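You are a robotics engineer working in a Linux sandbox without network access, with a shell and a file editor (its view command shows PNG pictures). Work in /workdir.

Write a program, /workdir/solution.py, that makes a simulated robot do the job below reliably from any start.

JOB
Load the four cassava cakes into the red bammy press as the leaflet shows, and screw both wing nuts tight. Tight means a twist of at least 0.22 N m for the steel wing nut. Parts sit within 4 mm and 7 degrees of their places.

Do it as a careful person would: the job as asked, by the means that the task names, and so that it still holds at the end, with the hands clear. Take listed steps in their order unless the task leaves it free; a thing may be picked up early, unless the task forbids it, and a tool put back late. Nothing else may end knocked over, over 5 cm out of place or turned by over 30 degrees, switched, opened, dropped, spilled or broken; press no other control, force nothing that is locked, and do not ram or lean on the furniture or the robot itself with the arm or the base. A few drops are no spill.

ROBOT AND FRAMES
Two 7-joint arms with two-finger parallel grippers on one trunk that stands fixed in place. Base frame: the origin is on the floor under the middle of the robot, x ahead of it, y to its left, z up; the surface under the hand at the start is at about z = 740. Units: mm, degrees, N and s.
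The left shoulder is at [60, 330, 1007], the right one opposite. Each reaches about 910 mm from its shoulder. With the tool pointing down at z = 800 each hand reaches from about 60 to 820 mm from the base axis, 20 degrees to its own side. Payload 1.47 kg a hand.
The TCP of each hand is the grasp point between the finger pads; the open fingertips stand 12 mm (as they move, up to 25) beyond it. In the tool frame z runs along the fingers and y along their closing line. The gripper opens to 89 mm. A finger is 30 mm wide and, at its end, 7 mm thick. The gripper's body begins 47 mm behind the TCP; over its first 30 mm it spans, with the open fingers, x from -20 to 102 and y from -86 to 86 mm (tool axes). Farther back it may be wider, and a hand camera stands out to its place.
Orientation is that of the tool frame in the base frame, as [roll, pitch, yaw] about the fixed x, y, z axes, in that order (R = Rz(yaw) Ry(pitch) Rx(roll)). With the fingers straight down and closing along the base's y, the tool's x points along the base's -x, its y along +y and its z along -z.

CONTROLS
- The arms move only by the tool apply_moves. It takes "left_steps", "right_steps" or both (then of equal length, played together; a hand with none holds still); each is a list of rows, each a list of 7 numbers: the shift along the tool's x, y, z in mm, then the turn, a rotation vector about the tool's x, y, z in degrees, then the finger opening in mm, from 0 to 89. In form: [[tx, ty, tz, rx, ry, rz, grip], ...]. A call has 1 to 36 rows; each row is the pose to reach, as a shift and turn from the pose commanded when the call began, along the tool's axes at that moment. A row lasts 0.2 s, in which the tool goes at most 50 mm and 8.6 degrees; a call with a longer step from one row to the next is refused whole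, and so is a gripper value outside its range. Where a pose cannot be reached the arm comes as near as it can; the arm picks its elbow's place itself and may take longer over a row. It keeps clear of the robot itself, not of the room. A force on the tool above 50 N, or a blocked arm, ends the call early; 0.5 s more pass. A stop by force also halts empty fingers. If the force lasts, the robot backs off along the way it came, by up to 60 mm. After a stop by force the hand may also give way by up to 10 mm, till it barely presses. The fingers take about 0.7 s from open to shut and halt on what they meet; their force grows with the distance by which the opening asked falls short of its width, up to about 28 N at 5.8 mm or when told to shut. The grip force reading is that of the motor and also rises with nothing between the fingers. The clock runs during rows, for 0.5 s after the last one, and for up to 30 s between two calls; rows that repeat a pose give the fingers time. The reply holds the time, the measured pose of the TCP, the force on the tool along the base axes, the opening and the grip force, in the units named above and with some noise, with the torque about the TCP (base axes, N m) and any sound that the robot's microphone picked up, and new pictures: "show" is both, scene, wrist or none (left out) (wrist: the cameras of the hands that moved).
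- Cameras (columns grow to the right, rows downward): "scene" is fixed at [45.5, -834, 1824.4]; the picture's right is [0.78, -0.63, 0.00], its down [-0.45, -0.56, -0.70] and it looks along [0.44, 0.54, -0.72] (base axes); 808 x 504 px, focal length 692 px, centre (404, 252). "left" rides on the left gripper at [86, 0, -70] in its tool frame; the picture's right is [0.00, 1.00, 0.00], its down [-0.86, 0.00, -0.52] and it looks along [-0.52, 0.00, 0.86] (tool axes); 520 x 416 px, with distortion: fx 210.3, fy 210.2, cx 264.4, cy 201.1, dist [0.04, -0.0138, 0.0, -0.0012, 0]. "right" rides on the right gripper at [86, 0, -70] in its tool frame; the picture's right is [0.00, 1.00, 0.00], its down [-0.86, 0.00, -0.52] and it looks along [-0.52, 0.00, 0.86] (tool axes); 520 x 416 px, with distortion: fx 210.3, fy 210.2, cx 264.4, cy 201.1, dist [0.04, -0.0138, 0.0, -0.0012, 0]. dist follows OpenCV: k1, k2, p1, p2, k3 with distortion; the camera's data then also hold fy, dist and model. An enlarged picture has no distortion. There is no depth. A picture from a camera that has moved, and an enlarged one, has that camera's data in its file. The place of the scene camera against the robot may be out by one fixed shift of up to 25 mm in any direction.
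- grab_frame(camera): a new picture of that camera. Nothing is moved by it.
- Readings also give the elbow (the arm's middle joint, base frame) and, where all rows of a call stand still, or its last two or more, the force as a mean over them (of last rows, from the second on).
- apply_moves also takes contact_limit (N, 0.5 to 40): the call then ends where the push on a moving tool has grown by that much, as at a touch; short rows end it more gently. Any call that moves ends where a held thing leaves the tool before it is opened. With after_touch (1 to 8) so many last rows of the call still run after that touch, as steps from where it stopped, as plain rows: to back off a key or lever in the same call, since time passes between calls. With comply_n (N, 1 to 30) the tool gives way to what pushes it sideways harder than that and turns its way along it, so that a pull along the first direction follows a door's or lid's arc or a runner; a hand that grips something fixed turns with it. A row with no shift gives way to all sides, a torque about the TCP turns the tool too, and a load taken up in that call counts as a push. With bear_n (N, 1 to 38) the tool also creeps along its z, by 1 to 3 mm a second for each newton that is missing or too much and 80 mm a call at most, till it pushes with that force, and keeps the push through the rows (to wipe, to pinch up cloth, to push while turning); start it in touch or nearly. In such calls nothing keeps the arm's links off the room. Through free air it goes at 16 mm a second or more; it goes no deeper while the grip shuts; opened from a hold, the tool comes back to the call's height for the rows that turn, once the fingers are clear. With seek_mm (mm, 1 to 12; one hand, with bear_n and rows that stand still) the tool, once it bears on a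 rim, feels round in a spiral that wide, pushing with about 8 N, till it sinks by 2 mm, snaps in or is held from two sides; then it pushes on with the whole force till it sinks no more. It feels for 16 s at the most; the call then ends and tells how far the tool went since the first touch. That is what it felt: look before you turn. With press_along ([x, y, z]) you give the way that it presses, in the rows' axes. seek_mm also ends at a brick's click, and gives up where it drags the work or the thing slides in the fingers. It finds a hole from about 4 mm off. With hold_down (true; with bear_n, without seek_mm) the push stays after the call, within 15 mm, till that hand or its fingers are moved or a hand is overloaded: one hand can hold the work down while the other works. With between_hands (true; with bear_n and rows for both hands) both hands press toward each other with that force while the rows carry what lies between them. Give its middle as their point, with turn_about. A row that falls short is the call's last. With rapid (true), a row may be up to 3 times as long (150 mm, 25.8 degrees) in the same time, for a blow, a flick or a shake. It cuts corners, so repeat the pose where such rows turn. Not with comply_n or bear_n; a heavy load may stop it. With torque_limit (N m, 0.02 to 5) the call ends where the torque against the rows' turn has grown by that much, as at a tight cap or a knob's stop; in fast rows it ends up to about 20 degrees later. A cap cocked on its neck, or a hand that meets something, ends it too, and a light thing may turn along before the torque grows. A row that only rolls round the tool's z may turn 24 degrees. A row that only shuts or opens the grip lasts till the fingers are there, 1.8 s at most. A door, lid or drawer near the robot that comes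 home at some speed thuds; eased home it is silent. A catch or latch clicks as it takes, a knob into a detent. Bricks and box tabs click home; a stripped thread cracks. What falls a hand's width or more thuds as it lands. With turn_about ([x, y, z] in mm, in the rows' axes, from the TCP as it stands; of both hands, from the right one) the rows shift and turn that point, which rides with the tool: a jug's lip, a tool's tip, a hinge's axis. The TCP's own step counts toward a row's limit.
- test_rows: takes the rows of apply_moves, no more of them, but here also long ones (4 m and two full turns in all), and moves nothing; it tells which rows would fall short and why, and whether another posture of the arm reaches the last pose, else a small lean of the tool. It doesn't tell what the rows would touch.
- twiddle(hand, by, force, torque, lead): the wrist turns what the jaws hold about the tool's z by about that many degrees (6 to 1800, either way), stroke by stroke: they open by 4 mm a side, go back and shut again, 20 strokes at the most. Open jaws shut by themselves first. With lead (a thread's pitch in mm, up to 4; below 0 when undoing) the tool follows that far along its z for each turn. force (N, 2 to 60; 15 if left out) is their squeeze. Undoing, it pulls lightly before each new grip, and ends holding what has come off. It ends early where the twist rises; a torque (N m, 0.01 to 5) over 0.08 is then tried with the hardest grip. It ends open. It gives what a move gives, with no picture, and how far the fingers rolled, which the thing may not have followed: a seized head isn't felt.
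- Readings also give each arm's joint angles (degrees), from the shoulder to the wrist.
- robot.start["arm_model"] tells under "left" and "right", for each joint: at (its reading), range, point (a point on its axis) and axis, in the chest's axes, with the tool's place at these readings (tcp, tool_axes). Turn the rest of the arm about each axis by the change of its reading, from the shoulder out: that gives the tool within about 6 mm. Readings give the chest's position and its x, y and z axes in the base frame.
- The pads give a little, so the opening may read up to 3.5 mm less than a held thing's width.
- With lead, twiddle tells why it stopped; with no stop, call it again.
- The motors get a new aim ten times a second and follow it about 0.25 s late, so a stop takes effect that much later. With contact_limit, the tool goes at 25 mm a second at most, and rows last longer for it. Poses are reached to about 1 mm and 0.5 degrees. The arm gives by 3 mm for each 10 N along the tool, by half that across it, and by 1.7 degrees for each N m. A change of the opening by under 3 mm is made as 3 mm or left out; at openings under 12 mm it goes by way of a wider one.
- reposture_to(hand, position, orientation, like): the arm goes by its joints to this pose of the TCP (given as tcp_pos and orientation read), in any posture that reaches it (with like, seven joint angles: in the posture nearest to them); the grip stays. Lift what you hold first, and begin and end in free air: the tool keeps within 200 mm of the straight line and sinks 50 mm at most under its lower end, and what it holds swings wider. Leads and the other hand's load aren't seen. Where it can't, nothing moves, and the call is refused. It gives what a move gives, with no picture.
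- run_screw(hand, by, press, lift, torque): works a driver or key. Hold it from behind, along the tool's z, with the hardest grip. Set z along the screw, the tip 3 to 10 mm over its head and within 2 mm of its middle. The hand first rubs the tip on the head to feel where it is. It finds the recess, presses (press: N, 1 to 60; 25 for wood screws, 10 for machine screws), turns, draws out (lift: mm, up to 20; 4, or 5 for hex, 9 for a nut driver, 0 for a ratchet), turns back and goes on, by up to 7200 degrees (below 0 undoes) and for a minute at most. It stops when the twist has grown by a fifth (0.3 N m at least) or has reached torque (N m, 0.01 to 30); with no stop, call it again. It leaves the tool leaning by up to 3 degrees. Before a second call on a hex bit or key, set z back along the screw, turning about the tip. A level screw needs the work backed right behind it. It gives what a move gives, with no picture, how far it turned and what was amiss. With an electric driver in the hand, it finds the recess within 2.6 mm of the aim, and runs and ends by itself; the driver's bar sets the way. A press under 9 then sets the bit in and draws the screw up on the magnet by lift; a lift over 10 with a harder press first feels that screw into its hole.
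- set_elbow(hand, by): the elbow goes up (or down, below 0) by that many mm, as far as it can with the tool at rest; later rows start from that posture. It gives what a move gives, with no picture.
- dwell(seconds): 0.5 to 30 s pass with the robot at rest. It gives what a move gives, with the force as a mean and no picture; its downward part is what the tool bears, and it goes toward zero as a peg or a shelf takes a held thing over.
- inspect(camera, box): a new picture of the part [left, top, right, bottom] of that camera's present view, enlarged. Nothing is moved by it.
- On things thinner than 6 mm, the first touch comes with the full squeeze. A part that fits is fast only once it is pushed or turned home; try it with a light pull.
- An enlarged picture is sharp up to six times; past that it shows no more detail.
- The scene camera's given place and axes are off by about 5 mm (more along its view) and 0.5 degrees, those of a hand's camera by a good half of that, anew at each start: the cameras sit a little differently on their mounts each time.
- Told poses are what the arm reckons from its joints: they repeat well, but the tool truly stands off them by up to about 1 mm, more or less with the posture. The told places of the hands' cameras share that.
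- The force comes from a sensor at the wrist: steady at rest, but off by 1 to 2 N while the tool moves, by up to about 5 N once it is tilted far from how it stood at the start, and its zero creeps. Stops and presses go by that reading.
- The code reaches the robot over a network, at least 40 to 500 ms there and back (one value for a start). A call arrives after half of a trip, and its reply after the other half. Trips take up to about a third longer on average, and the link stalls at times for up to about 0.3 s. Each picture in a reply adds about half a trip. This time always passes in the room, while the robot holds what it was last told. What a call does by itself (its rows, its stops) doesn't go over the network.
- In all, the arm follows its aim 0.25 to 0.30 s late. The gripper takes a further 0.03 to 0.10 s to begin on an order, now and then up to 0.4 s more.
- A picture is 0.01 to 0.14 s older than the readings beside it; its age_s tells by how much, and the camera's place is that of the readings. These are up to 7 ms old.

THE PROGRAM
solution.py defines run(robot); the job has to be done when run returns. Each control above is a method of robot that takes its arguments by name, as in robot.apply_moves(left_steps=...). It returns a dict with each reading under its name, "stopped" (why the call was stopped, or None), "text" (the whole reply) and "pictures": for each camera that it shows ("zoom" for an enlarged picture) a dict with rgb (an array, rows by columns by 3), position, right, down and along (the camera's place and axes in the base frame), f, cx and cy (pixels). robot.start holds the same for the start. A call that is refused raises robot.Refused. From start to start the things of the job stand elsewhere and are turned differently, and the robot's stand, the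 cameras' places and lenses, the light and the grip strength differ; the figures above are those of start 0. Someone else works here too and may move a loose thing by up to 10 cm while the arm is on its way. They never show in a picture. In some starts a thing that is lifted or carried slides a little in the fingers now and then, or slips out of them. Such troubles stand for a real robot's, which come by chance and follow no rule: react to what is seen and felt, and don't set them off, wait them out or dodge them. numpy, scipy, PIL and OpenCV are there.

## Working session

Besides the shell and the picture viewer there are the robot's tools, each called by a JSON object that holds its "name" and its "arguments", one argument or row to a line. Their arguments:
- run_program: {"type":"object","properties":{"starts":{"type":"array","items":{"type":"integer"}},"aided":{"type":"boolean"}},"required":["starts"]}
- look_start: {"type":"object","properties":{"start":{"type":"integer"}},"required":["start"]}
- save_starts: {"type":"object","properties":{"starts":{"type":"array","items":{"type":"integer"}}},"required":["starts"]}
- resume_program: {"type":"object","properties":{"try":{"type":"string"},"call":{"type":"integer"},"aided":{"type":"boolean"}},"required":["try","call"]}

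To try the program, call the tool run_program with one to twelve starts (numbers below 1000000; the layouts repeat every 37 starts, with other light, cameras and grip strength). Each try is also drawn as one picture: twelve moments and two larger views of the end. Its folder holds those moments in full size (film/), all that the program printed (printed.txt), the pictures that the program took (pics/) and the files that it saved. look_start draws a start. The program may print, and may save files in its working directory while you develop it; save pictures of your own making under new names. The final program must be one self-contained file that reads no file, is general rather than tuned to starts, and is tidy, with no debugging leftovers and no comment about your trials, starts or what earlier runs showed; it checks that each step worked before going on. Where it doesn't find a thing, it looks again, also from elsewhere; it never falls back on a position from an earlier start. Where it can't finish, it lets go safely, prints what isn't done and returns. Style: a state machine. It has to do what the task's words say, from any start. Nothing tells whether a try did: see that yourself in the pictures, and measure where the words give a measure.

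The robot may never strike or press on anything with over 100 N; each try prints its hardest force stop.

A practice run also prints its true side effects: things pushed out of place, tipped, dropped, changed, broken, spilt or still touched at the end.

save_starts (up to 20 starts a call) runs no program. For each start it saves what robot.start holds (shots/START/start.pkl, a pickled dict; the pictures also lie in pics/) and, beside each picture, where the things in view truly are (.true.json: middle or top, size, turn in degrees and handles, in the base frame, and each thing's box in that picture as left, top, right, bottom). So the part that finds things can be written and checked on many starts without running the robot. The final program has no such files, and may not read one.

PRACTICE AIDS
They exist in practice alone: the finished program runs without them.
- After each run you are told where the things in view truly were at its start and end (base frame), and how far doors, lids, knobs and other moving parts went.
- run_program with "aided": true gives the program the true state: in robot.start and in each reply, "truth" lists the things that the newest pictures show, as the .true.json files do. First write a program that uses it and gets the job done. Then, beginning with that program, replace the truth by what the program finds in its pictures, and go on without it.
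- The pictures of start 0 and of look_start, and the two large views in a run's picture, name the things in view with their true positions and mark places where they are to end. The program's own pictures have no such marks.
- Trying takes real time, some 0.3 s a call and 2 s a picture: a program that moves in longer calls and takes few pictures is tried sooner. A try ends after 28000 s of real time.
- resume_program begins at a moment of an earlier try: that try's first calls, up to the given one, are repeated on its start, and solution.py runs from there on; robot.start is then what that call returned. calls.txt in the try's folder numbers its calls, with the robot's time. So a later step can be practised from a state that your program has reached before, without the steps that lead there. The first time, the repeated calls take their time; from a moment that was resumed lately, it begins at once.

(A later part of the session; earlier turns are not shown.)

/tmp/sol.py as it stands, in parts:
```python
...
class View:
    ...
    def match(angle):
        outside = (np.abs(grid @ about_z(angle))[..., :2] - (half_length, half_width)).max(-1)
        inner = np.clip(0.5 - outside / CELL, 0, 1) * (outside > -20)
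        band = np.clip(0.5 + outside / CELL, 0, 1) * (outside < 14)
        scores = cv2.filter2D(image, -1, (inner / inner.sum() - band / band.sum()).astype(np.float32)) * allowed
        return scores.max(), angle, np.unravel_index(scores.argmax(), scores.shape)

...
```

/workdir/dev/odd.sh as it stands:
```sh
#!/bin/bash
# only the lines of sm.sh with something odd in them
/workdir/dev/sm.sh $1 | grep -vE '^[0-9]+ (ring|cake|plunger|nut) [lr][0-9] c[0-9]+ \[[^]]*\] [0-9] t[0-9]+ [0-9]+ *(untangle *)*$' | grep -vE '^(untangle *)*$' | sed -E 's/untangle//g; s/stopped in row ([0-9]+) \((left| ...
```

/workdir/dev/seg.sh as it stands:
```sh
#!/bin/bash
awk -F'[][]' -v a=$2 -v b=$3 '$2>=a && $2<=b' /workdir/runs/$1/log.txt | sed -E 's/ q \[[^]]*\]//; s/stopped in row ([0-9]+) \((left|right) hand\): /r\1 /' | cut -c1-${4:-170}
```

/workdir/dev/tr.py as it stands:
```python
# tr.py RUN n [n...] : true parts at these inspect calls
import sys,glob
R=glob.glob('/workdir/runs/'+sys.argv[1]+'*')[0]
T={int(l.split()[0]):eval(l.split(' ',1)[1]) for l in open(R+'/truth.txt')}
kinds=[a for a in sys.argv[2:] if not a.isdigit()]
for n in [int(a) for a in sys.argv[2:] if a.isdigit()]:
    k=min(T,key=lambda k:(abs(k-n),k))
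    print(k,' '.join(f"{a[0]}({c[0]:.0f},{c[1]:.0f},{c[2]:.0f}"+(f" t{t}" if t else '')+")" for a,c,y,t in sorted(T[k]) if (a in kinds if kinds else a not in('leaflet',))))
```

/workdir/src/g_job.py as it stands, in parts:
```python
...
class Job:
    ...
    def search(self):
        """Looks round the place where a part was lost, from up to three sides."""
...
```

```bash
cd /workdir; dev/odd.sh 034 | cut -c1-420 | grep -v "^$" | head -150
```

```text
== /workdir/runs/034_start129
36 missing [] 
36 ring r2 c13 [586 23 758 ] 0 t0 0 @43 TROUBLE LEFT r15; SEARCH@45 slot@47:ring1,0.27 slot@47:ring2,0.29 slot@47:ring3,0.36 
47 missing [] 
75 ring l2 c21 [762 110 758 ] 0 t20 20 lowered:@86[0.7, -0.3, 7.0] sought:@87[-1.3, 1.4, 0.1] 
126 cake r0 c16 [531 -504 755 ] 0 t0 0 tgt@136:0.24,[0.9, 3.0, 0.3] tgt@142:0.44,[0.6, 4.4, 0.7] 
142 cake r1 c16 [631 -556 755 ] 0 t0 0 slot@158:cake1,0.49 NUDGE@158 @161 nudged: height -0.5; 
193 plunger r0 c20 [688 -342 760 ] 0 t5 5 tgt@200:0.37,[4.0, -2.6, -0.1] tgt@205:0.48,[3.8, -2.7, 0.1] 
218 bar r0 c20 [405 -250 749 ] 0 t0 0 @222 stud 1.0 32 [-0.25 -0.45 0. ]; @223 stud 0.98 42 [-0.76 -3.76 0. ]; @235 wiggled: off [ 0.15 0.18 -1.31]; 
254 nut lN c37 [489 -68 749] 91 t10 58 held@265:0.88,[-1, 0, 0],21.4 @267 set down: left 0.1; 
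270 nut l1 c34 [419 -91 751 ] 0 t0 0 turn@341:2188/2183F turn@359:278/272F turn@372:338/787T turn@385:291/2393T turn@394:24/339T turn@431:1343/1337F turn@444:123/118F turn@485:1211/1206F turn@519:1099/1094F turn@537:414/413F turn@549:184/310T turn@559:26/894T REVIEW@561
== /workdir/runs/034_start148
35 missing [] 
82 ring r0 c13 [438 196 758 ] 0 t0 0 tgt@91:0.9,[-2.0, 0.1, -0.3] 
227 bar r0 c18 [467 -141 749 ] 0 t0 0 @231 stud 1.0 20 [-1.45 0.14 0. ]; @232 stud 0.98 49 [-1.78 -3.33 -0. ]; @244 wiggled: off [-0. 0.64 -1.88]; 
262 nut l1 c7 [729 121 751 ] 0 t10 10 turn@340:2375/2369F turn@354:315/309F turn@363:114/633T turn@390:599/2413T turn@400:25/540T turn@439:1219/1214F turn@453:116/111F turn@484:746/741F turn@513:945/939F turn@535:607/767T turn@544:60/970T turn@556:26/839T REVIEW@558 slot@560:bar0,0.63
== /workdir/runs/034_start152
36 missing [] 
97 cake r0 c17 [614 -441 755 ] 0 t0 0 held@109:0.38,[14, 1, 10],17.6 @109 TROUBLE the cake has left the fingers; held@110:0.48,[12, 1, 13],17.9 SEARCH@112 slot@114:cake0,0.35 slot@114:cake1,0.4 slot@114:cake2,0.67 tgt@114:0.0,[0.0, 0.0, 0.0] slot@114:cake3,0.0 
114 missing [] 
181 plunger r3 c20 [533 -325 760 ] 0 t5 5 lowered:@193[0.4, 1.1, 13.3] sought:@194[-2.7, 1.6, -5.0] tgt@197:0.89,[-2.6, 0.5, 0.4] 
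241 bar r0 c19 [482 -95 749 ] 0 t0 0 @244 stud 1.0 20 [0.87 1.14 0. ]; @245 stud 0.92 71 [ 0.71 0.98 -0. ]; @259 wiggled: off [ 0.44 0.21 -1.91]; 
276 nut lN c43 [538 183 749] 90 t5 58 held@287:0.87,[-1, -1, 0],26.5 @289 set down: left 0.2; 
292 nut l1 c5 [542 151 751 ] 0 t0 0 slot@307:nut1,0.29 SEARCH@307 slot@309:nut1,0.3 
309 missing ['nut'] slot@311:nut1,0.22 
311 missing [] 
311 nut lN c218 [828 140 748] 90 t38 44 held@318:0.74,[2, 0, -1],22.5 @320 set down: left 0.2; 
323 nut l1 c6 [598 115 751 ] 0 t0 0 turn@401:2168/2163F turn@415:400/395F turn@432:351/439T turn@445:349/2654T turn@455:24/719T turn@495:1269/1264F turn@502:0/-81F turn@540:977/972F turn@569:895/890F turn@587:451/535T turn@600:183/1022T turn@609:26/809T REVIEW@611
== /workdir/runs/034_start186
35 missing [] 
64 ring r1 c13 [541 147 758 ] 0 t0 0 pick@68:[-3, 2, 0] 
81 ring r0 c14 [464 214 758 ] 0 t0 0 pick@83:[-4, 2, 0] 
220 bar r0 c18 [487 -240 749 ] 0 t0 0 @223 stud 0.91 32 [-1.62 -0.03 0. ]; @224 stud 0.96 52 [-1.97 -4.22 0. ]; @238 wiggled: off [ 0.39 0.25 -1.84]; slot@241:bar0,0.73 
241 nut r0 c28 [724 -351 751 ] 0 t0 0 tgt@248:0.79,[2.7, 0.1, -0.0] 
253 nut lN c119 [751 64 749] 89 t10 58 held@262:0.89,[0, -2, 0],26.5 @264 set down: left 0.0; 
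267 nut l1 c10 [608 162 751 ] 0 t0 0 turn@340:2394/2389F turn@362:649/644F turn@377:168/167T turn@397:326/1915T turn@407:30/645T turn@445:1377/1386F turn@464:313/308F turn@496:899/902F turn@540:1405/1400F turn@555:322/527T turn@565:26/990T REVIEW@567 slot@569:bar0,0.69
== /workdir/runs/034_start187
34 missing [] 
34 ring l3 c13 [683 166 758 ] 0 t0 0 pick@36:[-4, 3, 0] 
47 ring l2 c15 [573 274 758 ] 0 t5 5 lowered:@61[-0.2, 0.6, 4.3] sought:@62[0.9, 1.1, -0.4] 
65 ring r0 c13 [504 78 758 ] 0 t0 0 tgt@74:0.95,[2.7, -0.2, -0.2] 
82 ring r1 c13 [421 189 758 ] 0 t0 0 pick@84:[-3, 0, 0] tgt@91:0.91,[2.3, -0.2, -0.2] 
99 cake r1 c16 [560 -435 755 ] 0 t0 0 @107 TROUBLE LEFT r16; 
227 bar r0 c18 [428 -225 749 ] 0 t0 0 @231 stud 1.0 20 [ 1.22 -0.37 0. ]; @232 stud 0.9 70 [ 1.11 1.47 -0. ]; @247 wiggled: off [ 0.21 0.2 -1.35]; slot@250:bar0,0.71 
250 nut r0 c6 [673 -345 751 ] 0 t0 0 tgt@258:0.93,[2.3, 0.2, 0.1] 
263 nut lN c141 [761 199 748] 88 t5 59 pick@268:[-12, -8, 0] 
268 nut lN c47 [757 192 748] 90 t10 58 held@275:0.89,[-3, 1, 0],20.8 @277 set down: left -0.5; 
280 nut l1 c4 [626 192 751 ] 0 t0 0 tgt@290:0.96,[-2.3, 0.6, -0.1] turn@334:1319/1314F turn@370:1133/1128F turn@395:751/746F turn@427:1032/1028F turn@436:122/571T turn@446:22/1018T REVIEW@448
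== /workdir/runs/034_start188
35 missing [] 
64 ring l1 c15 [604 253 758 ] 0 t5 5 @72 TROUBLE LEFT r6; SEARCH@74 slot@76:ring0,0.0 slot@76:ring1,0.0 
76 missing [] 
238 bar r0 c18 [474 3 749 ] 0 t0 0 @241 stud 1.0 20 [0.28 1.4 0. ]; @242 stud 0.86 69 [ 0.18 4.41 -0. ]; @254 wiggled: off [ 0.3 0.04 -1.85]; slot@257:bar0,0.64 
257 nut r0 c14 [737 -273 751 ] 0 t0 0 tgt@265:0.86,[-2.0, -0.7, 0.1] 
273 nut lN c67 [824 306 748] 90 t20 42 held@284:0.78,[0, 1, 0],28.1 @286 set down: left -0.9; 
289 nut l1 c0 [621 232 751 ] 0 t0 0 turn@366:2361/2355F turn@389:605/600F turn@398:140/590T turn@407:163/2540T turn@418:25/773T turn@459:1325/1332F turn@466:0/-50F turn@506:1136/1130F turn@539:930/926F turn@552:312/327T turn@562:84/1100T turn@571:26/1027T REVIEW@573 slot@575:bar0,0.72
== /workdir/runs/034_start190
34 missing [] 
47 ring l3 c18 [673 220 758 ] 0 t5 5 pick@50:[3, 0, 0] 
160 plunger l3 c20 [628 284 760 ] 0 t10 10 held@169:0.83,[0, 1, 3],3.7 
219 bar r0 c20 [529 -95 749 ] 0 t0 0 @221 stud 0.97 32 [-0.74 0.72 -0. ]; @222 stud 0.98 43 [-0.56 -3.29 -0. ]; @236 wiggled: off [-0.28 0.46 -1.75]; slot@239:bar0,0.74 
254 nut lN c124 [614 163 748] 94 t5 59 pick@257:[0, 0, 0]False 
257 nut lN c115 [668 218 748] 91 t5 59 held@264:0.83,[-1, 1, 2],30.5 @266 set down: left 0.2; 
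269 nut l1 c7 [606 153 751 ] 0 t0 0 turn@318:1078/1072F turn@348:1061/1055F turn@376:722/717F turn@403:781/776F turn@422:406/401F turn@438:265/380T turn@448:49/993T REVIEW@450 slot@453:bar0,0.73
== /workdir/runs/034_start192
34 missing [] 
48 ring l2 c16 [732 7 758 ] 0 t20 20 @55 TROUBLE the fingers missed the ring; SEARCH@57 slot@59:ring0,0.0 slot@59:ring1,0.0 slot@59:ring2,0.0 
59 missing [] 
234 bar r0 c23 [384 -254 749 ] 0 t0 0 @236 stud 1.0 20 [-0.4 0.76 0. ]; @237 stud 0.89 70 [-0.29 1.76 -0. ]; held@244:0.88,[-1, -1, 8],4.3 @248 wiggled: off [-0.35 -0.01 -1.76]; 
265 nut lN c39 [509 136 749] 88 t5 58 held@274:0.86,[-1, 0, 0],26.6 @276 set down: left -0.5; 
279 nut r0 c8 [533 83 751 ] 0 t0 0 turn@355:2219/2214F turn@380:638/633F turn@390:84/583T turn@407:418/2561T turn@417:24/561T turn@454:1362/1361F turn@467:242/237F turn@510:1409/1404F turn@543:1178/1463T turn@553:82/1015T turn@563:25/889T REVIEW@565
== /workdir/runs/034_start195
35 missing [] 
51 ring r0 c13 [539 116 758 ] 0 t0 0 @57 TROUBLE LEFT r14; SEARCH@59 slot@61:ring0,0.0 slot@61:ring2,0.24 slot@61:ring3,0.22 
61 missing [] 
233 bar r0 c20 [483 -137 749 ] 0 t0 0 @235 stud 1.0 20 [-0.03 0.9 0. ]; @236 stud 1.0 50 [ 0.02 -3.72 0. ]; @251 wiggled: off [-0.28 0.26 -1.24]; 
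254 nut r0 c13 [777 -399 751 ] 0 t5 5 @260 TROUBLE LEFT r5; SEARCH@262 slot@264:nut0,0.0 slot@264:nut1,0.0 
264 missing [] 
264 nut lN c41 [626 148 749] 89 t5 58 held@272:0.9,[-2, 1, 1],26.0 @274 set down: left 0.3; 
291 nut rN c108 [786 -399 748] 93 t10 10 held@299:0.82,[-1, 0, 1],90.2 @301 set down: left 0.1; 
304 nut rN c114 [484 -272 749 ] 90 t5 59 held@313:0.91,[-1, -1, 1],29.4 @315 set down: left 0.7; 
318 nut r0 c1 [485 -267 751 ] 0 t0 0 turn@395:2264/2259F turn@416:455/449F turn@426:74/651T turn@444:441/2734T turn@454:26/846T turn@487:1054/1049F turn@500:175/170F turn@539:1099/1095F turn@557:408/404F turn@570:163/157F turn@585:171/166F turn@602:367/556T turn@619:336/837T turn@628:25/1042T REVIEW@630
== /workdir/runs/034_start204
35 missing [] 
78 ring r0 c13 [432 169 758 ] 0 t0 0 @84 TROUBLE LEFT r16; SEARCH@86 slot@88:ring0,0.21 
88 missing ['ring'] slot@90:ring0,0.22 
90 missing [] 
90 ring rN c38 [473 -0 765] 89 t10 58 held@100:0.94,[0, 0, 0],21.4 @102 set down: left 1.1; 
151 cake r3 c17 [714 -425 755 ] 0 t0 0 tgt@161:0.79,[0.4, -2.2, 0.1] 
170 cake r2 c16 [647 -469 755 ] 0 t0 0 tgt@179:0.8,[0.8, -2.2, 0.1] 
246 bar r0 c23 [529 -105 749 ] 0 t0 0 @249 stud 1.0 32 [ 1.1 -1.8 0. ]; @250 stud 0.89 70 [ 0.95 -0.56 -0. ]; @264 wiggled: off [-0.16 0.33 -2.13]; slot@267:bar0,0.68 
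267 nut lN c46 [761 174 749] 91 t10 58 held@275:0.9,[-2, 0, 0],21.0 @277 set down: left 0.3; 
296 nut rN c50 [723 -251 748] 91 t5 58 held@304:0.86,[-1, 1, 1],25.4 @306 set down: left 0.7; 
309 nut r0 c4 [455 -168 751 ] 0 t0 0 lowered:@320[0.6, -0.2, 1.7] nutq@325:0.55 @332 TROUBLE the fingers missed the nut; nutq@336:0.24 @336 TROUBLE the nut is not on its stud; SEARCH@338 slot@340:nut0,0.23 
340 missing ['nut'] slot@342:nut0,0.31 
342 missing [] 
342 nut rN c122 [645 -261 859] 90 t0 61 pick@344:[-1, 4, -8] held@352:0.92,[-1, 0, 4],26.0 @354 set down: left 0.2; 
357 nut r0 c3 [452 -154 751 ] 0 t0 0 pick@359:[5, -7, 0] 
359 nut r0 c4 [456 -161 751 ] 0 t0 0 turn@406:1025/1021F turn@448:1220/1215F turn@481:975/970F turn@509:849/856F turn@519:198/730T turn@533:213/977T turn@542:39/1304T REVIEW@544 slot@546:bar0,0.68
== /workdir/runs/034_start79
35 missing [] 
224 bar r0 c20 [530 -95 749 ] 0 t0 0 @226 stud 0.57 30 [ 0.15 -0.27 -0. ]; @227 stud 0.98 45 [ 0.57 -3.64 -0. ]; @240 wiggled: off [ 0.4 0.74 -1.94]; slot@243:bar0,0.69 
256 nut lN c40 [615 165 748] 90 t5 58 held@264:0.85,[0, 1, -1],26.6 @266 set down: left 0.1; 
269 nut l1 c10 [606 160 751 ] 0 t0 0 turn@345:2320/2315F turn@366:399/394F turn@379:188/294T turn@396:355/2438T turn@406:24/583T turn@449:1370/1365F turn@468:243/238F turn@512:1212/1207F turn@551:1188/1190T turn@569:430/978T turn@579:25/1054T REVIEW@581 slot@584:bar0,0.66
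== /workdir/runs/034_start85
34 missing [] 
34 ring l3 c13 [593 166 758 ] 0 t0 0 @40 TROUBLE LEFT r8; SEARCH@42 slot@44:ring0,0.0 slot@44:ring1,0.0 slot@44:ring2,0.0 slot@44:ring3,0.0 
44 missing [] 
44 ring l3 c13 [434 262 758 ] 0 t0 0 pick@46:[-3, -2, 0] 
231 bar r0 c21 [388 -175 749 ] 0 t0 0 @234 stud 1.0 20 [-0.17 1.16 0. ]; @235 stud 0.93 71 [-0.32 1.85 -0. ]; @249 wiggled: off [ 0.06 0.12 -1.71]; slot@252:bar0,0.71 
268 nut lN c141 [513 -106 749] 89 t5 34 held@277:0.72,[-1, -2, 0],123.6 @279 set down: left 0.4; 
282 nut lN c108 [414 -81 748] 90 t5 59 held@289:0.79,[-3, 1, 3],30.8 @291 set down: left -0.2; 
294 nut l1 c0 [416 -82 751 ] 0 t0 0 turn@372:2420/2414F turn@394:606/601F turn@403:52/506T turn@420:376/2251T turn@430:25/994T turn@467:1149/1144F turn@481:95/90F turn@520:1076/1071F turn@551:1009/1148T turn@560:80/1023T turn@569:26/938T REVIEW@571
```

```bash
cd /workdir; dev/seg.sh 034_start204 309 337 190; python dev/tr.py 034_start204 317 321 323 325 328 331 333 336 nut
```

```text
[309] r inspect [123, 162, 403, 386]
[309] == choose real 646
[309] # move nut right 0 4 [ 455.39 -168.75  751.4 ] 0 tilt 0 0
[309] == fetch real 646
[310] r apply 32  t749 [455.2, -170.7, 833.7] [179.9, 0.1, -62.6] F [-0.2, 0.4, 0.3] op 53.5 53.6 0.2 
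[311] r apply 7  t751 [455.2, -169.2, 838.5] [179.7, -0.2, -101.2] F [-0.1, 0.6, 0.3] op 53.5 53.6 0.0 
[312] r inspect [121, 84, 401, 308]
[312] # pick shift [-0.48 -0.53  0.  ] [ 0. -0. -0.] gap 12.0
[313] r apply 3  t754 [455.2, -168.7, 810.2] [-179.7, 0.1, -100.7] F [-0.3, 0.4, 0.0] op 53.5 53.6 0.1 
[314] r apply 11 {'contact_limit': 6} t757 [454.8, -169.5, 768.6] [179.8, 0.2, -101.2] F [0.0, 0.6, 0.2] op 53.5 53.6 0.0 
[315] r apply 3  t759 [454.8, -169.6, 768.9] [179.8, 0.2, -101.2] F [0.0, 0.4, 0.3] op 30.5 39.5 27.4 
[315] == carry real 657
[316] r apply 14  t763 [629.5, -259.2, 903.8] [-179.8, -0.3, -119.7] F [0.0, 0.4, -0.1] op 30.5 39.5 27.3 
[316] == set_in real 660
[317] r inspect [147, 147, 377, 331]
[317] # held 0.91 136 [-2.25  0.18  1.03] lean 0.6
[317] # target 0.93 28 [-0.87  0.2   0.09]
[318] r apply 5  t766 [627.5, -260.6, 882.7] [179.8, -0.2, -119.7] F [-0.2, 0.4, -0.1] op 30.5 39.5 28.2 
[319] r apply 2  t767 [627.7, -262.0, 882.6] [179.3, -0.1, -119.7] F [-0.1, 0.5, -0.1] op 30.5 39.5 27.2 
[320] r apply 12 {'contact_limit': 4} t771 [628.1, -262.0, 878.3] [179.8, -0.2, -119.7] F [0.0, 0.4, 0.4] op 30.5 39.5 27.7 r12 the force on the tool changed by as much as was asked; the com
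[320] # lowered: off [ 0.61 -0.18  1.68] lift 0.0
[320] == release real 665
[321] r apply 1  t772 [628.1, -262.0, 878.3] [179.8, -0.2, -119.7] F [-0.2, 0.5, 0.1] op 47.5 47.7 0.1 
[322] r apply 9  t775 [627.8, -262.3, 939.1] [179.8, -0.2, -119.7] F [-0.1, 0.4, 0.2] op 47.5 47.7 0.1 
[322] == check real 668
[323] r inspect [187, 142, 337, 262]
[323] # in slot nut 0 0.86 144 [ 0.02 -1.3   0.62] lean 11.2
[323] == choose real 669
[323] == screw real 669
[324] r apply 16  t780 [629.2, -261.5, 920.9] [-179.7, 0.2, -29.2] F [0.0, 0.3, 0.2] op 52.0 51.7 0.1 
[325] r inspect [197, 158, 327, 262]
[325] # nut 0 0.55 141 [ 629.08 -263.25  847.73] 157 lean 1.8
[326] r apply 3  t783 [628.9, -262.7, 902.4] [-179.9, -0.2, -22.6] F [0.1, 0.2, 0.5] op 52.0 51.7 0.1 
[327] r apply 9 {'contact_limit': 5} t786 [629.0, -263.3, 877.9] [179.6, -0.1, -22.6] F [0.0, 0.3, 0.3] op 52.0 51.7 0.1 
[328] r apply 1  t787 [628.9, -263.3, 877.6] [179.7, -0.1, -22.6] F [0.0, 0.4, 0.1] op 9.0 16.7 19.9 
[329] r apply 4 {'torque_limit': 0.35} t789 [629.3, -263.5, 877.9] [179.7, 0.0, -93.5] F [-0.2, 0.3, 0.2] op 9.0 16.7 20.8 
[330] r apply 1  t791 [629.3, -263.6, 877.7] [179.8, 0.0, -93.3] F [0.4, 0.4, 0.2] op 52.0 52.1 0.6 
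[331] r apply 9 {'torque_limit': 0.35} t794 [629.1, -263.0, 877.6] [-179.9, 0.3, 86.8] F [0.0, 0.4, 0.6] op 52.0 52.1 0.0 
[332] r apply 1  t796 [631.4, -264.1, 880.5] [179.7, 0.2, 86.4] F [2.8, -0.5, 3.0] op 9.0 9.7 1.0 
[332] # TROUBLE the fingers missed the nut
[332] == recover real 686
[333] r apply 1  t797 [629.3, -263.9, 877.6] [-180.0, 0.0, 86.9] F [0.7, -0.2, 0.6] op 21.7 22.0 0.3 
[334] r apply 7  t800 [628.9, -263.0, 940.0] [-179.9, 0.0, 86.9] F [0.0, 0.4, 0.4] op 21.7 21.7 0.0 
[334] == choose real 690
[334] == screw real 690
[335] r apply 19  t805 [629.6, -263.8, 922.8] [-180.0, 0.1, -22.9] F [0.1, 0.3, 0.3] op 52.0 51.7 0.0 
[336] r inspect [197, 159, 327, 263]
[336] # nut 0 0.24 140 [ 628.46 -262.46  846.36] 163 lean 1.4
[336] # TROUBLE the nut is not on its stud
[336] == recover real 693
[337] r apply 1  t808 [629.6, -263.8, 922.7] [-180.0, 0.1, -22.8] F [0.0, 0.2, 0.4] op 64.0 63.6 0.1 
317 n(628,47,859) n(630,-258,887 t1)
323 n(628,47,859) n(629,-264,860 t11)
323 n(628,47,859) n(629,-264,860 t11)
325 n(628,47,859) n(629,-264,860 t11)
325 n(628,47,859) n(629,-264,860 t11)
336 n(628,47,859) n(644,-257,848 t90)
336 n(628,47,859) n(644,-257,848 t90)
336 n(628,47,859) n(644,-257,848 t90)
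```

```bash
cd /workdir; cat dev/tr.py; grep -n -i "leaflet" runs/034_start186/truth.txt | python -c "
import sys,re
last=None
for l in sys.stdin:
    m=re.search(r'leaflet[^\]]*\][^;|]*',l)
    s=m.group(0) if m else l
    if s!=last: print(l[:12], s[:120])
    last=s
" | head -20; head -c 600 runs/034_start186/truth.txt
```

```text
# tr.py RUN n [n...] : true parts at these inspect calls
import sys,glob
R=glob.glob('/workdir/runs/'+sys.argv[1]+'*')[0]
T={int(l.split()[0]):eval(l.split(' ',1)[1]) for l in open(R+'/truth.txt')}
kinds=[a for a in sys.argv[2:] if not a.isdigit()]
for n in [int(a) for a in sys.argv[2:] if a.isdigit()]:
    k=min(T,key=lambda k:(abs(k-n),k))
    print(k,' '.join(f"{a[0]}({c[0]:.0f},{c[1]:.0f},{c[2]:.0f}"+(f" t{t}" if t else '')+")" for a,c,y,t in sorted(T[k]) if (a in kinds if kinds else a not in('leaflet',))))
7:15 [('ring leaflet', [949.0, -127.0, 873.0], -87.0, 0)]

5 [('ring', [460.0, 217.0, 758.0], 165.0, 0), ('cake', [597.0, -437.0, 755.0], -111.0, 0), ('plunger', [801.0, 112.0, 760.0], 154.0, 0), ('ring', [640.0, 84.0, 758.0], -92.0, 0), ('cake', [568.0, -512.0, 755.0], -111.0, 0), ('plunger', [546.0, 30.0, 760.0], -106.0, 0), ('ring', [723.0, 225.0, 758.0], -168.0, 0), ('cake', [671.0, -466.0, 755.0], -111.0, 0), ('plunger', [746.0, -169.0, 760.0], -75.0, 0), ('ring', [538.0, 150.0, 758.0], 148.0, 0), ('cake', [643.0, -540.0, 755.0], -111.0, 0), ('plunger', [786.0, -303.0, 760.0], -119.0, 0), ('bar', [487.0, -240.0, 749.0], 83.0, 0), ('nut', [750.0, 
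```

```bash
cd /workdir; python - <<'P'
import re,glob,numpy as np
rows=[]
for f in sorted(glob.glob('runs/02[0-8]_start*/log.txt')+glob.glob('runs/03[14]_start*/log.txt')):
    kind=None;low=None;sought=None
    for l in open(f):
        m=re.match(r'\[(\d+)\] (.*)',l)
        if not m: continue
        n,t=m.groups(); w=t.split()
        if t.startswith('# move'): kind=w[2]; low=None; sought=None
        if kind=='nut' and t.startswith('# lowered'): low=[float(x) for x in t[t.index('[')+1:t.index(']')].split()]
        if kind=='nut' and t.startswith('# sought'): sought=[float(x) for x in t[t.index('[')+1:t.index(']')].split()]
        if kind=='nut' and t.startswith('# in slot nut') and low:
            v=[float(x) for x in t[t.index('[')+1:t.index(']')].split()]
            rows.append((f[5:-8],int(n),low,sought,float(w[5]),v,float(w[-1]))); low=None
print(len(rows))
z=np.array([r[2][2] for r in rows]); print('low z pct',np.percentile(z,[0,10,50,90,97,100]))
le=np.array([r[6] for r in rows]); print('lean pct',np.percentile(le,[0,10,50,90,97,100]))
for r in rows:
    if r[2][2]>0.6 or r[6]>4 or r[4]<0.8: print(r)
P
python - <<'P'
T={int(l.split()[0]):eval(l.split(' ',1)[1]) for l in open('/workdir/runs/034_start186/truth.txt')}
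last=None
for k in T:
    s=[(a,c,y) for a,c,y,t in T[k] if 'leaf' in a]
    if s and s!=last: print(k,s); last=s
P
```

```text
139
low z pct [-1.54  -0.834  0.04   1.066  1.642  2.6  ]
lean pct [ 0.2  0.4  0.8  1.   1.1 11.2]
('020_start13', 269, [-0.05, -0.37, 1.35], None, 0.9, [-0.22, -0.15, -0.79], 0.5)
('020_start13', 327, [0.55, -0.32, 2.49], [-2.75, -0.92, -0.11], 0.92, [-2.54, -1.39, -0.22], 1.0)
('020_start3', 363, [-0.45, 0.66, 1.67], None, 0.91, [-0.18, 0.06, 0.24], 0.8)
('020_start6', 296, [0.26, 0.01, 0.72], None, 0.91, [-0.98, 0.04, 0.05], 0.8)
('021_start38', 48, [-0.22, -0.54, 1.06], None, 0.92, [1.4, 1.61, -1.28], 0.6)
('021_start46', 67, [-0.35, -0.29, 0.76], None, 0.82, [-0.37, -0.47, -0.4], 0.5)
('021_start46', 122, [0.33, 0.7, 1.0], None, 0.91, [-1.35, 0.55, -0.73], 0.8)
('021_start50', 50, [0.49, -0.52, 2.6], [-1.91, -1.62, -0.1], 0.81, [-1.97, -0.93, 0.04], 0.5)
('021_start56', 64, [0.34, 0.22, 0.62], None, 0.9, [0.35, 0.1, -0.29], 0.8)
('022_start46', 100, [0.4, -0.18, 0.75], None, 0.9, [-0.78, 0.04, 0.27], 0.7)
('022_start48', 133, [0.15, -0.16, 1.09], None, 0.89, [-0.81, -0.36, -0.28], 1.0)
('022_start50', 48, [0.09, 0.29, 0.87], None, 0.88, [-1.23, -0.86, -1.07], 0.8)
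('022_start51', 151, [0.16, -0.39, 0.67], None, 0.87, [0.46, -0.24, 0.07], 0.7)
('026_start46', 94, [-0.1, -0.45, 0.95], None, 0.93, [-0.59, 0.42, -0.71], 0.7)
('026_start50', 90, [-0.23, -0.22, 0.77], None, 0.89, [-0.36, 0.32, -0.2], 1.1)
('026_start51', 117, [-0.45, -0.2, 0.9], None, 0.85, [-0.07, -0.46, -0.29], 0.9)
('026_start75', 90, [0.13, 0.04, 1.21], None, 0.92, [-0.16, -0.28, 0.03], 1.1)
('027_start112', 291, [-0.01, -0.22, 0.94], None, 0.88, [-1.13, -0.36, -0.9], 1.0)
('027_start79', 240, [0.29, 0.4, 0.78], None, 0.9, [-0.47, 0.14, -1.13], 1.0)
('027_start84', 240, [-0.13, 0.03, 1.11], None, 0.95, [-0.74, 0.51, -0.75], 0.4)
('027_start84', 272, [-0.02, 0.25, 0.75], None, 0.9, [0.09, -0.26, -0.12], 0.6)
('027_start93', 287, [-0.06, -0.06, 1.86], [0.74, 0.94, -1.14], 0.95, [-0.41, 0.22, -1.24], 0.8)
('028_start117', 256, [0.37, -0.04, 1.19], None, 0.92, [-0.49, 0.07, -0.74], 0.6)
('028_start125', 315, [0.23, -0.52, 0.83], None, 0.88, [0.14, -1.27, 0.78], 7.1)
('028_start128', 269, [-0.58, 0.26, 0.74], None, 0.9, [0.61, 0.6, -0.6], 0.5)
('028_start159', 392, [0.25, 0.09, 1.4], None, 0.95, [-0.35, 0.38, -0.45], 0.4)
('031_start152', 301, [0.21, 0.22, 0.72], None, 0.9, [-0.11, -0.29, -0.04], 0.9)
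('031_start154', 273, [-0.15, -0.3, 0.63], None, 0.9, [0.36, -0.17, -0.85], 0.8)
('031_start154', 300, [-0.08, -0.05, 0.9], None, 0.91, [0.8, 0.84, -0.18], 0.3)
('031_start164', 309, [-0.07, -0.37, 0.96], None, 0.91, [0.12, -0.41, -0.33], 0.6)
('031_start165', 310, [0.3, 0.26, 0.81], None, 0.88, [1.6, 1.46, -0.68], 1.0)
('034_start148', 278, [0.29, -0.32, 1.1], None, 0.88, [1.35, -0.12, -0.13], 0.4)
('034_start152', 307, [-0.1, -0.31, 1.47], None, 0.29, [4.12, 2.1, -0.27], 0.4)
('034_start152', 339, [-0.24, -0.44, 0.73], None, 0.9, [-0.79, -1.64, -0.01], 0.7)
('034_start186', 253, [-0.09, -0.22, 1.39], None, 0.9, [2.04, -0.26, -1.21], 0.3)
('034_start195', 291, [0.2, -0.29, 0.95], None, 0.89, [0.11, -0.17, 0.01], 0.6)
('034_start204', 323, [0.61, -0.18, 1.68], None, 0.86, [0.02, -1.3, 0.62], 11.2)
15 [('leaflet', [949.0, -127.0, 873.0], -87.0)]
```

```bash
cd /workdir; cat src/e_hand.py
```

```text
# ---------------------------------------------------------------- the arms

class Trouble(Exception):
    """A step did not work out; the job looks again and goes on from what it then sees."""


def tool_axes(yaw, tilt):
    """Fingers down with the camera trailing the heading yaw; tilt leans the fingers toward it."""
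    return about_z(yaw) @ turn(np.multiply.outer(tilt, [0.0, -1.0, 0.0])) @ np.diag([-1.0, 1.0, -1.0])


def straight(start, end, step):
    """Poses along the straight way from one pose to another, at most step mm apart."""
    vector = turn_vector(start.R.T @ end.R)
    count = int(max(np.linalg.norm(end.p - start.p) / step, np.linalg.norm(vector) / min(step, 7))) + 1
    return [Pose(start.p + (end.p - start.p) * s, start.R @ turn(vector * s)) for s in np.arange(1, count + 1) / count]


class Hand:
    """One arm with its gripper and camera."""

    def __init__(self, robot, name, readings, world):
        self.robot, self.name, self.readings, self.world = robot, name, readings, world
        self.side = 1 if name == "left" else -1
        self.shoulder = np.add(readings["chest position"], (60, 330 * self.side, 0))
        self.asked = min(89.0, self.read("opening"))
        self.correction, self.calibrated = np.zeros(6), False
        place = self.shoulder + (500, 250 * self.side, 50)
        self.parking = Pose(place, tool_axes(heading(place - self.shoulder) + 90 * self.side, 0.0))

    def read(self, name):
        return self.readings[f"{self.name}_{name}"]

    @property
    def pose(self):
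        return Pose(self.read("tcp_pos"), Rotation.from_euler("xyz", self.read("orientation"), degrees=True).as_matrix())

    def command(self, control, **arguments):
        reply = getattr(self.robot, control)(**arguments)
        self.readings.update(reply)
        return reply

    @property
    def gripping(self):
        return self.read("gripper_force") > 0.6

    # Reach

    def twist_of(self, positions, axes):
        """The tool's yaw against the arm's bearing, 0 to 360 over the range of the last joint."""
        return self.side * (heading(axes[..., 1]) - 90 - heading(positions - self.shoulder)) % 360

    @property
    def twist(self):
        joint = 180 + self.read("joint angles")[6]
        return joint + wrap(self.twist_of(self.pose.p, self.pose.R) - joint)

    @property
    def winding(self):
        """How far the upper arm has wound out of the posture with the elbow on top."""
        return abs(self.read("joint angles")[2])

    def slack(self, positions, axes):
        """How far tool poses lie inside the arm's range, in mm or degrees; below 0 is outside."""
        z = axes[..., 2]
        wrist = positions - 247 * z - self.shoulder
        outward = toward(heading(wrist))
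        forearm = outward
        for _ in range(3):
            inward = unit(dot(forearm, z)[..., None] * z - forearm)
            arm = wrist + 76 * inward
            length = np.linalg.norm(arm, axis=-1)
            drop = (np.arccos(np.clip((length ** 2 + 351 ** 2 - 298 ** 2) / (2 * 351 * length), -1, 1))
                    + np.radians(12.7) - np.arcsin(arm[..., 2] / length))[..., None]
            forearm = toward(heading(arm)) * np.cos(drop) - UP * np.sin(drop)
        return np.minimum.reduce([
            638 - length, flat_norm(arm) - 190, flat_norm(wrist + self.shoulder) - 290,
            3 * (angle_between(axes[..., 0], inward) - 10), 3 * (angle_between(z, forearm) - 18),
            angle_between(inward, outward) - 85])

    def gaps(self, positions, axes, opening, without=None, load=None, swept=False):
        """For each tool pose, the free room round each point of the hand and of its load."""
        points, room = hand_points(round(opening), swept)
        if load is not None:
            points, room = np.vstack([points, load]), np.r_[room, np.zeros(len(load))]
        cloud = positions[:, None] + points @ np.swapaxes(axes, 1, 2)
        return self.world.distance(cloud, 26, without) - room, cloud[..., 2] - TABLE - room

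    # Moving

    def follow(self, poses, **options):
        """Moves through the poses; gives the reason if the robot stopped on the way."""
        poses = list(poses)
        while poses:
            here, rows = self.pose, [np.zeros(6)]
            while poses and len(rows) <= 36:
                row = np.r_[here.local(poses[0].p), turn_vector(here.R.T @ poses[0].R)]
                if len(rows) > 1 and (np.linalg.norm(row[3:]) > 150 or np.linalg.norm(row[3:] - rows[-1][3:]) > 8.5):
                    break
                rows.append(row)
                poses.pop(0)
            steps = [[*map(float, row), float(self.asked)] for row in rows[1:]]
            stopped = self.command("apply_moves", **{f"{self.name}_steps": steps}, **options)["stopped"]
            if stopped:
                return stopped
        return None

    def go(self, poses):
        """Follows the poses through free air and checks that it has arrived."""
        goal = poses[-1]
        stopped = self.follow([*poses, goal])
        if not stopped and 3 < self.pose.gap(goal)[0] < 20:
            stopped = self.follow([*straight(self.pose, goal, 10), goal])
        distance, angle = self.pose.gap(goal)
        if stopped or distance > 7 or angle > 3:
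            raise Trouble(stopped or f"the {self.name} arm fell {distance:.0f} mm and {angle:.0f} degrees short")

    def go_straight(self, goal, step=20):
        self.go(straight(self.pose, goal, step))

    def settle(self, goal, tolerance=0.35):
        """Takes out what is left of the level distance to the goal."""
        for _ in range(3):
            if flat_distance(self.pose.p, goal.p) > tolerance:
                self.go([goal])

    def lower(self, goal, force, step=1.5):
        """Goes down gently until it is at the goal or meets this force; gives what is left."""
        self.follow(straight(self.pose, goal, step), contact_limit=force)
        return self.pose.p[2] - goal.p[2]

    def seek(self, width):
        """Bears down lightly and feels round in a spiral for the hole under what it holds."""
        down = (-UP @ self.pose.R).tolist()
        self.follow([self.pose] * 2, bear_n=4.5, seek_mm=width, press_along=down)

    def wiggle(self):
        """Bears down a little and sways what it holds, so that it slips off a ledge."""
        pose = self.pose.raised(-1)
        swayed = [pose.turned(about_z(angle), pose.p) for angle in (0.8, -0.8)]
        swayed += [pose.shifted(side * pose.R[:, 1]) for side in (1.3, -1.3)]
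        self.follow([*(pose for pose in swayed for _ in range(3)), pose])

    def rub(self, pose, force):
        """Bears down with this force and twists the fingers to and fro."""
        angles = np.r_[8:48:8, 48:-48:-8, -48:1:8].astype(float)
        self.follow([pose.turned(about_z(angle), pose.p) for angle in angles], bear_n=force)

    def roll(self, by, step, torque):
        """Turns the hand about its axis along the thread; tells whether this torque stopped it."""
        angles = np.linspace(0, by, min(36, int(abs(by) / step) + 1) + 1)[1:].tolist()
        steps = [[0.0, 0.0, max(0.0, angle) / 360 * THREAD_PITCH, 0.0, 0.0, angle, self.asked] for angle in angles]
        stopped = self.command("apply_moves", **{f"{self.name}_steps": steps}, torque_limit=torque)["stopped"]
        if stopped and "torque" not in stopped:
            raise Trouble(stopped)
        return bool(stopped)

    def set_opening(self, opening, rows=1):
        self.asked = float(np.clip(opening, 0, 89))
        self.follow([self.pose] * rows)

    def pinch(self, width):
        """Shuts on something soft from close by, with about 2 N, and gives it time to settle."""
        for squeeze in (4.0, 5.5):
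            for opening in (width + 3, width - squeeze, width - squeeze):
                self.set_opening(opening, rows=3)
            if self.read("gripper_force") > 0.9:
                return

    def travel(self, goal, opening=None, load=None):
        """Rises, swings round the shoulder as low as is safe, and sinks to the goal."""
        opening = self.asked if opening is None else opening
        start = self.pose
        way = self.way(start, goal, max(opening, self.read("opening")), load)
        rise = straight(start, way[0], 20) + way[:1] if way[0].p[2] > start.p[2] + 1 else []
        if rise and opening != self.asked:
            self.go(rise)
            rise = []
        self.asked = opening
        sink = way[-1:] + straight(way[-1], goal, 20) if way[-1].p[2] > goal.p[2] + 1 else []
        self.go(rise + way + sink)

    def way(self, start, goal, opening, load):
        def described(pose, twist):
            offset = pose.p - self.shoulder
            yaw = heading(offset) + self.side * twist
            tilt = np.degrees(np.arctan2(pose.axis @ toward(yaw), -pose.axis[2]))
            return np.r_[heading(offset), flat_norm(offset), twist, tilt, turn_vector(tool_axes(yaw, tilt).T @ pose.R)]

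        a, b = described(start, self.twist), described(goal, self.twist_of(goal.p, goal.R))
        least = min(0.0, self.slack(start.p, start.R), self.slack(goal.p, goal.R)) - 2
        fine = np.linspace(0, 1, 400)[:, None]
        early, late, first, middle, last = (np.clip(n * fine - k, 0, 1) for n, k in ((2, 0), (2, 1), (3, 0), (3, 1), (3, 2)))
        # When the twist changes, when the old tilt goes and when the new one comes.
        timings = ((fine, fine, fine), (early, early, early), (late, late, late), (middle, first, last))
        options = sorted((z + 0.2 * bulge + 2 * arch + 8 * timing, z, bulge, arch, timing)
                         for z in np.arange(min(start.p[2], goal.p[2]), 1150, 12)
                         for bulge, arch in product((0, 80, 170), (0, 80)) for timing in range(len(timings)))
        shapes, bow = {}, np.sin(np.pi * fine)
        for _, z, bulge, arch, timing in options:
            if (bulge, timing) not in shapes:
                twisted, gone, come = timings[timing]
                values = (a * (1 - np.hstack([fine, fine, twisted, *[gone] * 4]))
                          + b * np.hstack([fine, fine, twisted, *[come] * 4]))
                radius = values[:, 1:2] - bulge * bow
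                shapes[bulge, timing] = (self.shoulder + toward(values[:, 0]) * radius,
                                         tool_axes(values[:, 0] + self.side * values[:, 2], values[:, 3]) @ turn(values[:, 4:]))
            positions, axes = shapes[bulge, timing]
            positions[:, 2] = np.linspace(max(z, start.p[2]), max(z, goal.p[2]), len(fine)) + arch * bow[:, 0]
            turned = np.linalg.norm(np.diff(axes, axis=0), axis=(1, 2)) / np.radians(6.5) / np.sqrt(2)
            progress = np.r_[0, np.cumsum(np.maximum(np.linalg.norm(np.diff(positions, axis=0), axis=1) / 32, turned))]
            rows = np.searchsorted(progress, np.linspace(0, progress[-1], int(progress[-1]) + 2)).clip(max=len(fine) - 1)
            positions, axes = positions[rows], axes[rows]
            if self.slack(positions, axes).min() > least:
                around, above = self.gaps(positions, axes, opening, load=load, swept=True)
                if around.min() > 11 and above.min() > 50:
                    return [Pose(p, R) for p, R in zip(positions, axes)]
        raise Trouble(f"the {self.name} arm has no free way")

    def untangle(self):
        """Brings the joints back to their usual posture, at the parking place."""
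        orientation = Rotation.from_matrix(self.parking.R).as_euler("xyz", degrees=True)
        self.command("reposture_to", hand=self.name, position=self.parking.p.tolist(),
                     orientation=orientation.tolist(), like=[-27.0, 12.0, 0.0, 85.0, 0.0, 80.0, -90.0])

    def park(self):
        if self.pose.gap(self.parking)[0] > 10 and not (self.winding > 20 and self.pose.p[2] > 1040):
            self.travel(self.parking)
        if self.winding > 20:
            self.untangle()

    # Looking

    def view(self, box):
        reply = self.robot.inspect(camera=self.name, box=[int(value) for value in box])
        fingers = Shape(finger_solids(self.read("opening")) + PALM)
        return View(reply["pictures"]["zoom"], self.correction, [(fingers, self.pose)])

    def look(self, point, radius):
        """An enlarged picture of what lies within the radius of this point."""
        there = (self.pose @ Pose(CAMERA_PLACE, CAMERA_AXES)).local(point)
        half = np.array([5, 4]) * np.clip(round(radius * CAMERA_FOCAL / there[2] / 4), 9, 52)
        centre = np.clip((there[:2] / there[2] * CAMERA_FOCAL + CAMERA_CENTRE).round(), half, CAMERA_SIZE - half)
        return self.view([*(centre - half), *(centre + half)])

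    def viewpoint(self, point, distance, twists, slant=20):
        """The easiest pose from which the camera sees the point that far off the tool's axis."""
        twists, tilts = (grid.ravel() for grid in np.meshgrid(twists, np.arange(-30.0, 31, 10)))
        axes = tool_axes(heading(point - self.shoulder) + self.side * twists, tilts)
        positions = point - axes @ (CAMERA_PLACE + distance * turn([0, -slant, 0]) @ UP)
        around, above = self.gaps(positions, axes, 89, swept=True)
        slack = self.slack(positions, axes)
        costs = np.abs(tilts) + np.maximum(0, 25 - slack) + 0.05 * np.abs(self.twist_of(positions, axes) - self.twist)
        costs[(slack < 0) | (around.min(1) < 12) | (above.min(1) < 55)] = np.inf
        best = costs.argmin()
        return Pose(positions[best], axes[best]) if np.isfinite(costs[best]) else None

    def calibrate(self, trust):
        """Finds how the camera sits on the hand, from the press's drain holes seen from three sides.

        The press's pose is fitted along, within trust (mm) of where it was thought to be.
        """
        press, sightings = self.world.press, []
        point = press([np.clip(press.local(self.shoulder)[0] - 20, -1, 1) * 33, 0, PLATE_TOP - TABLE])
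        for first in (20, 100, 180, 260):
            pose = self.viewpoint(point, 200, np.arange(first, first + 51, 10.0)) if len(sightings) < 3 else None
            if pose:
                self.travel(pose)
                view = self.look(point, 110)
                places, pixels = drain_holes(view, press)
                sightings += [(view, places, pixels)] * (len(places) >= 9)
        if not sightings:
            return

        def moved(x):
            return Pose(press.p + (x[6], x[7], 0), about_z(x[8]) @ press.R)

        def misses(x):
            found = [(view.correct(x[:6]).project(moved(x)(places)) - pixels).ravel() for view, places, pixels in sightings]
            return np.concatenate([*found, 0.7 * x / (4, 4, 4, 0.5, 0.5, 0.5, trust, trust, trust / 8)])

        x = least_squares(misses, np.zeros(9), loss="soft_l1", f_scale=0.5).x
        if np.median(np.abs(misses(x))) < 1:
            self.correction, self.calibrated = x[:6], True
            self.world.fixtures["press"] = moved(x)
```

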